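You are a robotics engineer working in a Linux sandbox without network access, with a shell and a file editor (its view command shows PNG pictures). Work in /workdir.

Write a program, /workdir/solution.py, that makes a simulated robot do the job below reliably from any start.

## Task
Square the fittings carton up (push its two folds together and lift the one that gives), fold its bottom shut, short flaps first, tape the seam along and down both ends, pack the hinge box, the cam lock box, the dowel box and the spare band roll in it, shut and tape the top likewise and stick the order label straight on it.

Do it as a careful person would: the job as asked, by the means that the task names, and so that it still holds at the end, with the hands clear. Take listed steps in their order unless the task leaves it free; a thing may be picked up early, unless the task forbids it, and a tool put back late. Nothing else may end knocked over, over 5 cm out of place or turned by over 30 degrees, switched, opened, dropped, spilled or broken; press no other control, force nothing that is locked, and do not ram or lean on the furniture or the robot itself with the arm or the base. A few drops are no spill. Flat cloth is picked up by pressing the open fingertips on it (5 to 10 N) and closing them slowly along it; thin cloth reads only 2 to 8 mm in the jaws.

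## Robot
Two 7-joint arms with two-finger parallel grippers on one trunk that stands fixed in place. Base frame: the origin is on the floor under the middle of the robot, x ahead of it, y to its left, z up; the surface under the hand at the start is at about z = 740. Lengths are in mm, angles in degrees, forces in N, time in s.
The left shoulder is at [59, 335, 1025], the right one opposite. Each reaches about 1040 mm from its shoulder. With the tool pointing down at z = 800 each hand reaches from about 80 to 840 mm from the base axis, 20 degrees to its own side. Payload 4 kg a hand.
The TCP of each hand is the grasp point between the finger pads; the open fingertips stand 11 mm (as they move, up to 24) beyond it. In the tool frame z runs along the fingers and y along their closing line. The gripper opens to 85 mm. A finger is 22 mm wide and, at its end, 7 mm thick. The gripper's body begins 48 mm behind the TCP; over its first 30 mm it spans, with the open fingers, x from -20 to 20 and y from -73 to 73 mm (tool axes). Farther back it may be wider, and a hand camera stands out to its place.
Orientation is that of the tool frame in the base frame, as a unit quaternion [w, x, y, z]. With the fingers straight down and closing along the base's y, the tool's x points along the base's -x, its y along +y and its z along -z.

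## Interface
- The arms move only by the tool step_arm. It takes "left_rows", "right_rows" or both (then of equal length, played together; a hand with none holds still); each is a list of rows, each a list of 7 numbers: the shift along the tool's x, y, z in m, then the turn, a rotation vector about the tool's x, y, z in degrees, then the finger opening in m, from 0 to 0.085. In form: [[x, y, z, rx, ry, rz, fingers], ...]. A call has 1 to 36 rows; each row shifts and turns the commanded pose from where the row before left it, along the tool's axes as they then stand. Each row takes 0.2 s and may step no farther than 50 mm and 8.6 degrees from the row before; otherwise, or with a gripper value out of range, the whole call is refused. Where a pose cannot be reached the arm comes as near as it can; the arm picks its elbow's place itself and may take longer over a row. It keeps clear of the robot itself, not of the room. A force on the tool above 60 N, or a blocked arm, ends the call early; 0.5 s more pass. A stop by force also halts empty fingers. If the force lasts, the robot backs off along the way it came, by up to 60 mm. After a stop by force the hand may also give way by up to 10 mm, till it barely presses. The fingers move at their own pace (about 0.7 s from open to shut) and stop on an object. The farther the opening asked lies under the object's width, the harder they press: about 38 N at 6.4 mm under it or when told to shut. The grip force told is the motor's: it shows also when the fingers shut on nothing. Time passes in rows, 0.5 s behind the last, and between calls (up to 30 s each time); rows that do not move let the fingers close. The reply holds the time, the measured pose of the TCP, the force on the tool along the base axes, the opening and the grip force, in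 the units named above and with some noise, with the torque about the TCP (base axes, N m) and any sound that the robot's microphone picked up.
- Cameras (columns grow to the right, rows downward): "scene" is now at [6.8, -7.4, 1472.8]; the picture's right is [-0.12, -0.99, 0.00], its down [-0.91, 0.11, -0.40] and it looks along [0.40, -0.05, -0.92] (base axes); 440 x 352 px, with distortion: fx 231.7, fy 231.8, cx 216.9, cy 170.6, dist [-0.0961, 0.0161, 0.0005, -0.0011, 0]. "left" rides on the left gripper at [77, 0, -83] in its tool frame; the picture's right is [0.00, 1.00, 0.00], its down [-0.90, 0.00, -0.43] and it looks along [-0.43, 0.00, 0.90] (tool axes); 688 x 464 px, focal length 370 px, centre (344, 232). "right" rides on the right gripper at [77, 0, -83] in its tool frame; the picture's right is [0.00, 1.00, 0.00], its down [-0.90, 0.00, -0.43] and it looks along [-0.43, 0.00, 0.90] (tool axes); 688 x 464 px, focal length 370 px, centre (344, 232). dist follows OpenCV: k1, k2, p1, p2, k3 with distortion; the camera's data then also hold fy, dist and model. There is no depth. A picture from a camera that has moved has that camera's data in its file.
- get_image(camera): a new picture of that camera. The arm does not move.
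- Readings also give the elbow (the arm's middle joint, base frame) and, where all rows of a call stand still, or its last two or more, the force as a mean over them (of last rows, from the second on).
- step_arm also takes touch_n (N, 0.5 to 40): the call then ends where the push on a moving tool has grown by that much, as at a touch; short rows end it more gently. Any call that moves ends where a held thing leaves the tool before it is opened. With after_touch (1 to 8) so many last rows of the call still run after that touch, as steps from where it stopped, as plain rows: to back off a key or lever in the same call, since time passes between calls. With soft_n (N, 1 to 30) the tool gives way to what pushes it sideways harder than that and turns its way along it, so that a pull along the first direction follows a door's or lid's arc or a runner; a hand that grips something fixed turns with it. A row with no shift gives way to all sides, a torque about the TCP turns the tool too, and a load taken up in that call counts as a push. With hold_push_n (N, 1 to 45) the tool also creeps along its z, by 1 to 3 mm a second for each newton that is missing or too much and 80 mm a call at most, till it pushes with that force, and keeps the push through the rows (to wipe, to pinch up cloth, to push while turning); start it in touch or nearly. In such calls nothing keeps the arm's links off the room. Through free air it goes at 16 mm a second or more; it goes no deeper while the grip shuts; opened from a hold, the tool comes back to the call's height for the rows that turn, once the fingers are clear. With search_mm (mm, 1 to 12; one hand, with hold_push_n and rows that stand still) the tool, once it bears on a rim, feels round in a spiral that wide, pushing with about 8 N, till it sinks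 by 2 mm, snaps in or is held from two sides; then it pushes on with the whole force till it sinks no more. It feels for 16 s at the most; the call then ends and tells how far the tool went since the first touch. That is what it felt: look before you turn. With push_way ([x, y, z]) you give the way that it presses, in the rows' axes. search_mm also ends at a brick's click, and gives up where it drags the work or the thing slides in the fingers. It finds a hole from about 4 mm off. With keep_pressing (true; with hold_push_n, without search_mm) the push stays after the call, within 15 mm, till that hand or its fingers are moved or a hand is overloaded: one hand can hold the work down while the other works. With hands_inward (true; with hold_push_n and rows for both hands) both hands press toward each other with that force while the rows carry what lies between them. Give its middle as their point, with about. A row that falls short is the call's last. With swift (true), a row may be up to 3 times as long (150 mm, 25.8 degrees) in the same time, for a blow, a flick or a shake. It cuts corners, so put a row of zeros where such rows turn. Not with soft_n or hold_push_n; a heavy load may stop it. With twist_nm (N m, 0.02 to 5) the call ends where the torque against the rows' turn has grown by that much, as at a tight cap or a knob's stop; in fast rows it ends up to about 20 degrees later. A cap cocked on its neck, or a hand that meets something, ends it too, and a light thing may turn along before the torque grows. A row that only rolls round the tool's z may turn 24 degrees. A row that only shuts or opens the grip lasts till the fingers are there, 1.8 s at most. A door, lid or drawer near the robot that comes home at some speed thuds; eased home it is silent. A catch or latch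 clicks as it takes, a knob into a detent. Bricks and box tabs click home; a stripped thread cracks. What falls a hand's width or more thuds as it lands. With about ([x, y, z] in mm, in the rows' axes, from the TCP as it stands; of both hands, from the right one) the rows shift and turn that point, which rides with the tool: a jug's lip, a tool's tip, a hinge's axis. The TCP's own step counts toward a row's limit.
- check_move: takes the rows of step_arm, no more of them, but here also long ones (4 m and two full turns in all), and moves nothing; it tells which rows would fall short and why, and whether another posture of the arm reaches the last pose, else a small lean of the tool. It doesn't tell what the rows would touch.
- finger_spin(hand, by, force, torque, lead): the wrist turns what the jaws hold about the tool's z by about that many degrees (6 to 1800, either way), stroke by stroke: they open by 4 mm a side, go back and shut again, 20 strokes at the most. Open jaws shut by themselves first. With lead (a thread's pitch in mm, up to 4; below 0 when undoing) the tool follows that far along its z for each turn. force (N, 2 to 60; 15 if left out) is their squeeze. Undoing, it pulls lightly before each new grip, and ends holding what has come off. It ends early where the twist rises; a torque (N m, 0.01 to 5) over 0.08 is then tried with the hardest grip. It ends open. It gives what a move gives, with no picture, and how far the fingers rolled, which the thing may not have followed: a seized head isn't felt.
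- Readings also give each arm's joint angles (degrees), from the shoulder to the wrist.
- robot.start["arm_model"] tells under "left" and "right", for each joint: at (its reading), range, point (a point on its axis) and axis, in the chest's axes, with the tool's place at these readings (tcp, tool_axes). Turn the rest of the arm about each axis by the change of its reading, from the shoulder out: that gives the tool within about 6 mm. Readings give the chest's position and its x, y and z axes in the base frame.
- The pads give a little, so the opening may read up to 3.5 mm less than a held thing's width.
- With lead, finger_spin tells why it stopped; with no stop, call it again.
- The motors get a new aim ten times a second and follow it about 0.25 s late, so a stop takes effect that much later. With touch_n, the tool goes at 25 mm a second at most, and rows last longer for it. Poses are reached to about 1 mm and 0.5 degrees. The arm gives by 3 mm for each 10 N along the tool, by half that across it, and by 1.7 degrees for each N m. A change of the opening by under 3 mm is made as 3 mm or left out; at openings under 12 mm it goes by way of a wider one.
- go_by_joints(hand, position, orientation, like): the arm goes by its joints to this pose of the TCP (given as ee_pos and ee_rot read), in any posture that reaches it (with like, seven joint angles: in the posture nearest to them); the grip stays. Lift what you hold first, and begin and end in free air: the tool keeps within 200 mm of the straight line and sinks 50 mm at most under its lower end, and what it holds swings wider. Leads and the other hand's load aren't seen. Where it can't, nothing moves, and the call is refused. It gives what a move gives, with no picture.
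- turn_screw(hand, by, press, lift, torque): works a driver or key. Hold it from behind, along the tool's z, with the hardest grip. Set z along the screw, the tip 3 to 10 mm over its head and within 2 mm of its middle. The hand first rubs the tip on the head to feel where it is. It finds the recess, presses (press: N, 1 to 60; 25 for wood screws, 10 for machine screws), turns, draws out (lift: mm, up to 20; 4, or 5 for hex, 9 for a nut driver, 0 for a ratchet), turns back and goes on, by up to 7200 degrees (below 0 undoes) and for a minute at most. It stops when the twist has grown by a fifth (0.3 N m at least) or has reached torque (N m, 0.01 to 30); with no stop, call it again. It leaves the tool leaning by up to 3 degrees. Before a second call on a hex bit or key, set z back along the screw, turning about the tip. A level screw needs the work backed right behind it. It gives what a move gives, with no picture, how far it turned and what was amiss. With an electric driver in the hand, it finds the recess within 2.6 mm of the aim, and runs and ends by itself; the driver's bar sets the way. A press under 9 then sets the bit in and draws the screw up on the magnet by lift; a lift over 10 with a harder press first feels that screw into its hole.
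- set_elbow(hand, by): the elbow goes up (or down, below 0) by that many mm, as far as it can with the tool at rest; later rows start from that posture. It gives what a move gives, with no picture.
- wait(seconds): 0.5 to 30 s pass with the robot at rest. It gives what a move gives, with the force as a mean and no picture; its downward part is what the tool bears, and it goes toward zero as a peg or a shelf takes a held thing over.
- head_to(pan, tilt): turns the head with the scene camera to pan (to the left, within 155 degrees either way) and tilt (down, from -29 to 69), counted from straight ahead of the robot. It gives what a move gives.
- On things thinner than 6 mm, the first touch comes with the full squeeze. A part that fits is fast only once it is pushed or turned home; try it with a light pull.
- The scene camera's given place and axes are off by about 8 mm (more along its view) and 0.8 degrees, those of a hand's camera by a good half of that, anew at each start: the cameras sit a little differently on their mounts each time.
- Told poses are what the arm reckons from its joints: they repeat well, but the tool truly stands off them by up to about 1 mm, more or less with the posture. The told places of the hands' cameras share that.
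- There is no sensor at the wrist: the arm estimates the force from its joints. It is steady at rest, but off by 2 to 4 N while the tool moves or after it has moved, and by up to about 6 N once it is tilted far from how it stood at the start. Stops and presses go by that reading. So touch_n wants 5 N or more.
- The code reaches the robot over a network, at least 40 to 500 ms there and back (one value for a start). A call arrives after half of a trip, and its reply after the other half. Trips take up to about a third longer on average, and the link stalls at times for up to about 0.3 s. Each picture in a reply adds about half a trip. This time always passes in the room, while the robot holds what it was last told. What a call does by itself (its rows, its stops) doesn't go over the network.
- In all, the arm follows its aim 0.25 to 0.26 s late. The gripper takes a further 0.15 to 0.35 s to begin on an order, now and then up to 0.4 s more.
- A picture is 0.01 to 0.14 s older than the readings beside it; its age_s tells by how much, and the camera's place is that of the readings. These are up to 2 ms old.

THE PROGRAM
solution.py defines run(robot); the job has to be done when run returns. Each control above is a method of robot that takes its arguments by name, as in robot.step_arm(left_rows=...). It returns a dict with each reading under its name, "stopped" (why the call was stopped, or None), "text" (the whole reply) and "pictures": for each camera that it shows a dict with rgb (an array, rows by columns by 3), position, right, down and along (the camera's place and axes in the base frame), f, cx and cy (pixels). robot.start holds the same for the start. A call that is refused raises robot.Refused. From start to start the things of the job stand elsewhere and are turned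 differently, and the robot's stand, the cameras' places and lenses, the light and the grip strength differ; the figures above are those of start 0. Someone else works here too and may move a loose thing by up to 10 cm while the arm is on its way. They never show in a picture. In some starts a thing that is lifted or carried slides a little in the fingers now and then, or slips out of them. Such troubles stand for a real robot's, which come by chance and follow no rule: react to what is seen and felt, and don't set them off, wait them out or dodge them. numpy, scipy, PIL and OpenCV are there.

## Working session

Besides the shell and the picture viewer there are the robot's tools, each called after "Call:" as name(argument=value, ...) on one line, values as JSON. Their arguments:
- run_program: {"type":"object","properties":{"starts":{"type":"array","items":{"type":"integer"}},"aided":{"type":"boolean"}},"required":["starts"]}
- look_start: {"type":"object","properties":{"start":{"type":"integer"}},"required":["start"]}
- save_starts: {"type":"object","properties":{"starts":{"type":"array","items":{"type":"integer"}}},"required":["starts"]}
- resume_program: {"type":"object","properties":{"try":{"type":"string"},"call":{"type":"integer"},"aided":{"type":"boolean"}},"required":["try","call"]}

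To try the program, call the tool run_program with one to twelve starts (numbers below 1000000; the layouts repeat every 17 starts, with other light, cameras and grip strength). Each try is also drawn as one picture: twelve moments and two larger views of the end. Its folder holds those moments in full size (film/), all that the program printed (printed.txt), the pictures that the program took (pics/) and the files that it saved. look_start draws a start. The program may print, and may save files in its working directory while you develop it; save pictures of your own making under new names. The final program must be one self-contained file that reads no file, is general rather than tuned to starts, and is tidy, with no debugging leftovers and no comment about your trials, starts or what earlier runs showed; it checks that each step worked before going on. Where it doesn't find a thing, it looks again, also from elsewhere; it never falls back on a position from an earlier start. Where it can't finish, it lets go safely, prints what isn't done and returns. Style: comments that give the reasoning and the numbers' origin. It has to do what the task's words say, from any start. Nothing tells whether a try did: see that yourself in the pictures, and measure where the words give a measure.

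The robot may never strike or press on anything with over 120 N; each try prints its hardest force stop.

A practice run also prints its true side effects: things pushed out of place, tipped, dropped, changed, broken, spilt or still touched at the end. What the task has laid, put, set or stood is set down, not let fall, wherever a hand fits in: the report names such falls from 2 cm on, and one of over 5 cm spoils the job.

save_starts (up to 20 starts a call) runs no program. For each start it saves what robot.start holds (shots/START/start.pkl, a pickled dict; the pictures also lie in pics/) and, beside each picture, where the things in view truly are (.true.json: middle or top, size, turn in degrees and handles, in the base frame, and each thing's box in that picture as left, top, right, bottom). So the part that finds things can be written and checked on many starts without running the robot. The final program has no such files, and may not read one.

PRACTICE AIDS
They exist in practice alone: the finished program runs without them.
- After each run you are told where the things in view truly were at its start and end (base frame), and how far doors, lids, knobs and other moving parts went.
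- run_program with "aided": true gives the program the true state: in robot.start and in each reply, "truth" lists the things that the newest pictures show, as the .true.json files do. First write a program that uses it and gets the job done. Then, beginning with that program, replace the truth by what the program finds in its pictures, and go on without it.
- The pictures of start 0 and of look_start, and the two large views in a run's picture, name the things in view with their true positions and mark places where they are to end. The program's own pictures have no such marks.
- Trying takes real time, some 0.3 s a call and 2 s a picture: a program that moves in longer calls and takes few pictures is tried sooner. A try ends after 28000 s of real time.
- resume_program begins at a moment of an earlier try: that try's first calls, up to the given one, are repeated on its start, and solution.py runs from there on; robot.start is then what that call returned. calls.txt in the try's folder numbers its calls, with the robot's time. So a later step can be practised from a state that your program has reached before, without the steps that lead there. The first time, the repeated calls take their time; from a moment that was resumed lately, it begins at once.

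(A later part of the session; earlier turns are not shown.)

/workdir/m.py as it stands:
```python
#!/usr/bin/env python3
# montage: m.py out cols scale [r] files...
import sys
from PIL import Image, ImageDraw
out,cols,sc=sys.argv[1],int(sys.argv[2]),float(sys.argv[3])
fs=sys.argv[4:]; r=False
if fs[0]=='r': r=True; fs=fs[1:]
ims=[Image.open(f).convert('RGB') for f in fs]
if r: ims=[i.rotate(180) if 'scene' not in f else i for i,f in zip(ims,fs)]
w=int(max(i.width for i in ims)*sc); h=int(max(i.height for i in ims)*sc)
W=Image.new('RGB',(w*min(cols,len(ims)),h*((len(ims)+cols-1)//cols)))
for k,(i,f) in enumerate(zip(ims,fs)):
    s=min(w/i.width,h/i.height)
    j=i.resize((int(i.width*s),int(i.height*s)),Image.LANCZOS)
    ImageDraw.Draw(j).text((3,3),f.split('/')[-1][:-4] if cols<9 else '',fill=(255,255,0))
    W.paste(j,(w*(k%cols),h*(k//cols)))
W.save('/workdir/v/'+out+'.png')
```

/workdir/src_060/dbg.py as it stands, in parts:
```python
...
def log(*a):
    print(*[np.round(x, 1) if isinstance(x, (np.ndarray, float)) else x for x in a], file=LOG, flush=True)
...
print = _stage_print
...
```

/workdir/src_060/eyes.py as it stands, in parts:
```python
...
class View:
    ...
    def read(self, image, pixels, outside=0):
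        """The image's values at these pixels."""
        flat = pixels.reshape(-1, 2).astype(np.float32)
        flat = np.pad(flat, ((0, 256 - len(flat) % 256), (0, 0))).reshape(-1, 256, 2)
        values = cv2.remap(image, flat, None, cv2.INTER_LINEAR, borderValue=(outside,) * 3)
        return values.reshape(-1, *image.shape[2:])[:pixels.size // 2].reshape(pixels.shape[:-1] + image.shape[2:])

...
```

```bash
cd /workdir; ./m.py a 1 0.8 runs/061_start68/o264_fal_NO.jpg runs/061_start68/o274_fal.jpg runs/061_start68/o293_car_NO.jpg; python3 - <<'EOF'
import re,glob,numpy as np
V={}
for f in glob.glob('/workdir/runs/0[56][891]_*/log.txt'):
    if f.split('/')[-2] in('061_start68','061_start56') or int(f.split('/')[-2][:3])<58: continue
    for m in re.finditer(r'see carton (0\.[5-9]|1.0) .*form (\d+) \[([-\d ]+)\]',open(f).read()):
        V.setdefault(int(m[2]),[]).append([float(x) for x in m[3].split()]+[100*float(m[1])])
for k in sorted(V): v=np.array(V[k]); print(k,len(v),'min',v.min(0).astype(int),'p5',np.percentile(v,5,0).astype(int),'med',np.median(v,0).astype(int),'p95',np.percentile(v,95,0).astype(int),'max',v.max(0).astype(int))
EOF
grep "see carton\|!!\|^==" runs/061_start52/log.txt | grep -m1 -B4 -A4 '!!' | cut -c1-190
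```

```text
1 90 min [-7 -3 -2 -2 -2 60] p5 [-2 -2 -1 -2 -1 70] med [-1  0  0 -1  0 80] p95 [ 1  1  1  0  2 85] max [ 2  1  2  1  2 90]
2 31 min [ 0 -1 -2 -1 -1 60] p5 [ 0 -1 -1 -1 -1 60] med [ 0  0  0 -1 -1 70] p95 [ 1  0  2  0  0 80] max [ 1  1  2  0  2 80]
3 149 min [-2 78 78 -3 -1 60] p5 [-1 78 78 -2 -1 60] med [ 0 78 78  0  0 70] p95 [  1  78  78   1   4 100] max [  2  78  78   2   5 100]
4 35 min [-1 73 72 52 50 60] p5 [ 0 76 73 52 51 60] med [ 1 82 74 54 52 70] p95 [ 2 82 75 55 55 80] max [ 3 83 76 55 59 90]
5 220 min [-2 90 90 89 89 60] p5 [-1 90 90 89 90 60] med [ 0 90 90 90 90 80] p95 [  1  90  90  90  90 100] max [  2  90  90  90  90 100]
6 69 min [-1 -1 -1 -2 -2 60] p5 [-1  0 -1 -1 -1 60] med [ 0  0  0  0  1 70] p95 [ 0  2  1  0  2 90] max [ 0  2  2  2  3 90]
7 170 min [-1 -2 -5 -1 -1 60] p5 [-1 -2 -1 -1 -1 60] med [ 0 -1  0  0  0 80] p95 [ 0  0  1  0  1 90] max [ 0  1  2  1  1 90]
8 145 min [-2 78 78 -3 -1 60] p5 [-1 78 78 -1 -1 60] med [ 0 78 78  0  0 70] p95 [  0  78  78   1   4 100] max [  1  78  78   3   4 100]
9 37 min [-1 77 72 51 51 50] p5 [-1 79 73 52 51 60] med [ 0 81 74 54 52 70] p95 [ 1 82 75 55 54 90] max [ 1 82 80 57 55 90]
10 97 min [-1 90 90 90 90 50] p5 [-1 90 90 90 90 60] med [ 0 90 90 90 90 80] p95 [ 0 90 90 90 90 90] max [ 0 90 90 90 90 90]
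  see carton 0.7 l+r+s sh [73] [631 141 818] y-91.0 form 6 [0 -1 -1 -1 2] moved [1 1] -1  cpu 0.2
  see carton 0.8 s sh [80] [633 144 818] y-90.1 form 6 [0 0 0 0 1] moved [2 4] 1  cpu 0.1
== 7 pack it and fold the short top flaps call 291
  see carton 0.0 r+s sh [14 33 26 16 22] [630 140 790] y-90.0 form 7  moved [0 0] 0  cpu 1.6
!! Trying to pack it and fold the short top flaps: the carton is not as expected.
  see carton 0.9 l+r+s sh [10 93 94 51 21 56 44 54 39 30] [528 139 818] y-269.1 form 6 [0 2 2 1 0] moved [-102 -1] 1 err [41 -0] -0.1 cpu 4.3
== 6 stand it upright call 331
  see carton 0.8 l+r+s sh [83] [528 139 818] y-270.0 form 6 [0 -1 0 0 1] moved [0 1] -1 err [41 0] -1.0 cpu 0.2
  see carton 0.8 s sh [75] [529 143 818] y-269.8 form 6 [-0 0 1 2 0] moved [1 3] 0 err [42 4] -0.8 cpu 0.2
```

View /workdir/v/a.png

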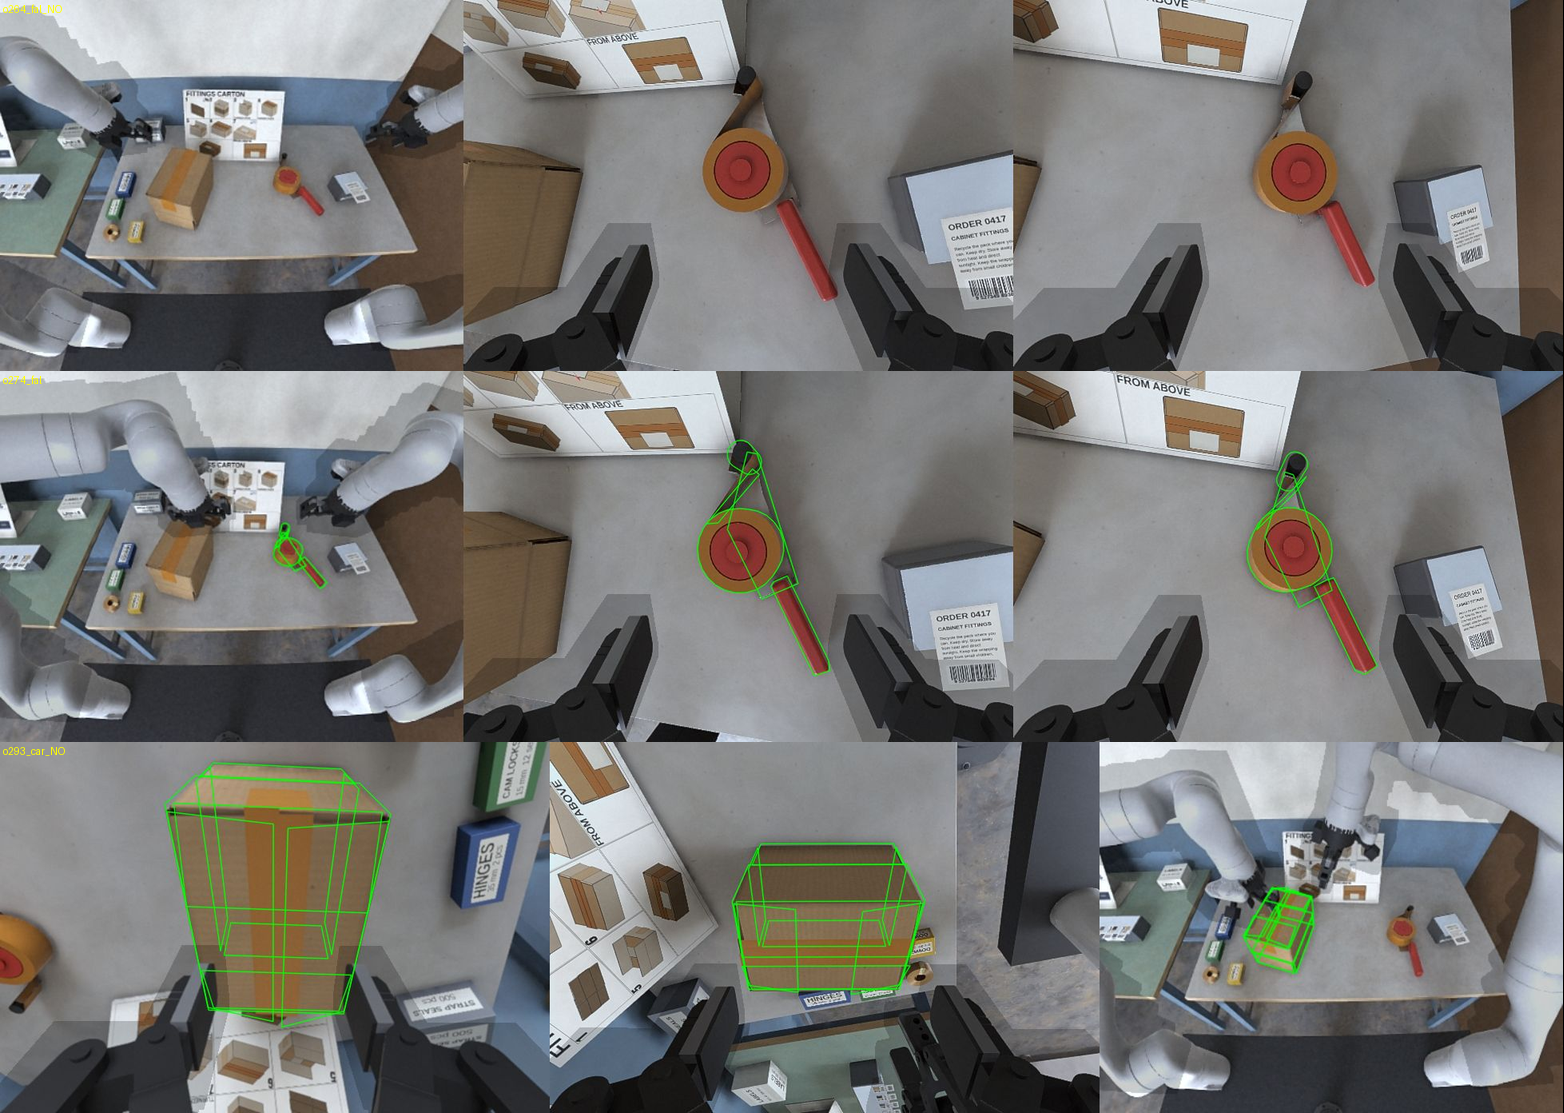

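```bash
cd /workdir; grep -A14 -m1 "^== 6" runs/061_start52/log.txt | sed 's/ # t.*//; s/ W .*T [-0-9. ]*/ /' | cut -c1-210; sed -n 177,275p src/skills.py
```

```text
== 6 stand it upright call 277
278 carry:1253  l[627 319 1003] e[-0 0 0] F[-1 -1 0] g60/0 r[627 -40 1004] e[-1 -1 1] F[-1 -1 -2] g60/0 | 631,140,895 y-90 t180 
279 by_joints:388 J r[628 -40 1003] e[-0 -0 -0] F[0 -1 -3] g60/0 | 631,140,895 y-90 t180 
  see carton 0.7 l+r+s sh [73] [631 141 818] y-91.0 form 6 [0 -1 -1 -1 2] moved [1 1] -1  cpu 0.2
283 carry:1255  l[607 297 830] e[1 -1 0] F[1 2 0] g60/0 r[602 -15 830] e[1 1 -0] F[-1 -2 -3] g60/0 | 631,140,895 y-90 t180 
284 carry:1255  l[607 293 821] e[0 -1 0] F[-1 2 0] g60/0 r[602 -11 821] e[1 1 0] F[-2 -2 -1] g60/0 | 631,140,895 y-90 t180 
  see carton 0.8 s sh [80] [633 144 818] y-90.1 form 6 [0 0 0 0 1] moved [2 4] 1  cpu 0.1
286 carry:1260  l[609 275 821] e[3 8 0] F[-1 13 1] g57/1 r[605 8 821] e[4 -7 0] F[-1 -12 -0] g56/1 | 633,140,895 y-90 t180 
287 carry:1261  l[609 274 821] e[4 9 0] F[-1 15 1] g58/3 r[605 8 820] e[4 -9 -1] F[-2 -16 -0] g61/1 | 633,140,896 y-90 t180 
288 carry:1263  l[616 274 923] e[0 0 0] F[-1 2 0] g60/0 r[615 8 922] e[0 0 0] F[-1 -3 -3] g60/1 | 699,140,879 y-90 t105 STOP stopped in row 16 (left hand): the held thing left the tool; the commanded pose is no
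289 carry:1263  l[634 268 818] e[1 4 2] F[1 6 4] g61/1 r[634 13 818] e[2 -3 3] F[0 -6 1] g61/2 | 530,139,742 y-89 t0 
290 carry:1265  l[632 292 816] e[-0 -1 0] F[-0 -1 1] g60/0 r[633 -12 816] e[0 1 -0] F[1 -1 -1] g60/0 | 529,139,742 y-89 t0 
291 carry:1266  l[627 319 994] e[-0 -0 0] F[-0 1 1] g60/0 r[627 -39 994] e[-1 0 -0] F[0 -2 -3] g60/0 | 529,139,742 y-89 t0 
== 7 pack it and fold the short top flaps call 291
292 pack_loose_goods:2257  r[582 -34 1031] e[0 -0 -0] F[0 -4 -3] g85/0 | 529,139,742 y-89 t0 
# ---------------------------------------------------------------- carrying the carton

SPREAD = 60     # of the fingertips that hold the carton: both stay on its 96 mm wall


def wall_pose(hand, place, half, tilt, inner):
    """Fingertips on the wall that lies half from the middle, along u for the right hand and against it for the left.

    The hand leans out to clear wall and flaps, more so with its camera on the inner side, and is swung about u by tilt."""
    out, (lean, side) = -SIDE[hand] * place.u, (48, -1) if inner else (33, 1)
    down = turned(place.u, tilt) @ -Z
    R = frame(cos(lean) * down - sin(lean) * out, side * out)
    return by_tip(place.middle + half * out + 10 * side * R[:, 0], R, SPREAD)


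class Carry:
    """A way for the carton between both hands, by its ends or its long walls.

    A flip lifts it and turns its near side up; otherwise it slides on the table."""

    def __init__(self, body, start, end, by_ends, flip, inner=()):
        self.arm, self.half = body.arm, HALF_LENGTH if by_ends else HALF_WIDTH
        change = wrap(end.yaw - start.yaw, 180)
        self.start = start = start.but(yaw=start.yaw + (0 if by_ends else 90)).facing(-90)     # u to the right hand
        self.end = end = end.but(yaw=start.yaw + change)
        turn = 90 if flip else 0
        way = [(start.toward(end, f), turn * f) for f in np.linspace(0, 1, 5)]
        if flip:    # the farthest corner is 146 from the middle
            way = [(start, 0)] + [(p.but(z=TABLE + 165), t) for p, t in way] + [(end.but(z=end.middle[2] - 1), turn)]
        higher = 18 if end.middle[2] < ON_SIDE else 0       # on its bottom it is so low that the hands would meet things
        self.way = [(Place(*p.middle + turned(p.u, turn - t) @ Z * higher, p.yaw), t) for p, t in way]
        # On its side the carton stays square only between fingertips that lie one over the other.
        tilts = range(30, 76, 5) if flip else (-35, 35, 45) if start.middle[2] == ON_SIDE else range(-30, 31, 10)
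        self.inner, self.tilt, self.margin = dict(inner), {}, 60
        for h, arm in body.arm.items():
            # The wrist's roll ends where the camera points at the shoulder.
            self.inner.setdefault(h, any(unit((arm.shoulder - p.middle)[:2]) @ p.u[:2] * -SIDE[h] > cos(30) for p, _ in way))
            rooms = {tilt: arm.room(*[wall_pose(h, p, self.half, tilt - t, self.inner[h]) for p, t in self.way[:2] + self.way[-2:]])
                     for tilt in tilts}
            self.tilt[h] = max(rooms, key=lambda tilt: min(rooms[tilt], 60) - abs(tilt - turn * .6) / 3)
            self.margin = min(self.margin, rooms[self.tilt[h]])

    def poses(self, gap, part=slice(None)):
        return {h: [wall_pose(h, p, self.half + gap, self.tilt[h] - t, self.inner[h]) for p, t in self.way[part]] for h in HANDS}

    def off(self, place, height, wish):
        """Poses well out from the walls and their flaps, tilted as near to each hand's wish as the arm reaches."""
        poses = {}
        for h, arm in self.arm.items():
            options = [wall_pose(h, place.but(z=height), self.half + 48, wish[h] + change, self.inner[h])
                       for change in sorted(range(-60, 61, 10), key=abs)]
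            poses[h] = arm.within_reach(max(options, key=lambda pose: min(arm.room(pose), 10)))
        return poses

    def above(self, place):
        return self.off(place, max(place.middle[2] + 175, TABLE + 245), dict.fromkeys(HANDS, 15))

    def beside(self, index):
        place, turn = self.way[index]
        return self.off(place, place.middle[2] + 70, {h: self.tilt[h] - turn for h in HANDS})


def carry(body, eyes, end, by_ends=True, flip=False):
    """Squeezes the carton between both hands and brings it to end."""
    def hover(place):
        plan = Carry(body, place, end, by_ends, flip)
        inner.update(plan.inner)        # the wrists are then set for that
        return {h: [pose, plan.beside(0)[h]] + plan.poses(0)[h] for h, pose in plan.above(plan.start).items()}

    def squeeze(place):
        """Each hand aims 7 mm into the wall, which takes some 10 N."""
        return (body.lag(RIGHT) - body.lag(LEFT)) @ place.u

    inner = {}
    plan = Carry(body, approach(body, eyes, CARTON, hover, *HANDS, SCENE), end, by_ends, flip, inner)
    first, last = slice(1), slice(-1, None)
    body.feel(**{h: [pose] + plan.poses(22, first)[h] for h, pose in plan.beside(0).items()})
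    # From this near only the head sees it whole.
    expect(not (eyes.look(CARTON, SCENE) and not eyes.place[CARTON].near(plan.start.but(yaw=eyes.place[CARTON].yaw), 22, 1)),
           'the carton has been moved')
    # The push spreads the fingers. They open as it comes, or the robot takes it for a grip and stops when that fades.
    body.move(mm=5, rest=0, **{h: (*poses[0][:2], SPREAD - 4) for h, poses in plan.poses(-5, first).items()})
    body.move(mm=5, rest=3, **plan.poses(-7, first))
    expect(7 < squeeze(plan.start) < 22, 'the carton is not between the hands')
    body.move(mm=15, deg=5, rest=2, **plan.poses(-7, slice(1, None)))
    held = squeeze(plan.end)
    body.move(mm=8, **plan.poses(22, last))
    body.move(**{h: [plan.beside(-1)[h], pose] for h, pose in plan.above(plan.end).items()})
    expect(held > 5, 'the carton slipped out of the hands')


def swing(body, eyes, goal):
    """Slides and yaws the standing carton: by its ends while they point more to the sides, else by its long walls."""
    while not eyes.place[CARTON].near(goal, 25, 7):
        start = eyes.place[CARTON].facing(0)
        end = goal.but(z=start.middle[2]).facing(start.yaw)
        for change in (-133, -47, 47, 133):
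            if min(start.yaw, end.yaw) + 8 < change < max(start.yaw, end.yaw) - 8:
                end = start.toward(end, (change - start.yaw) / (end.yaw - start.yaw))
```

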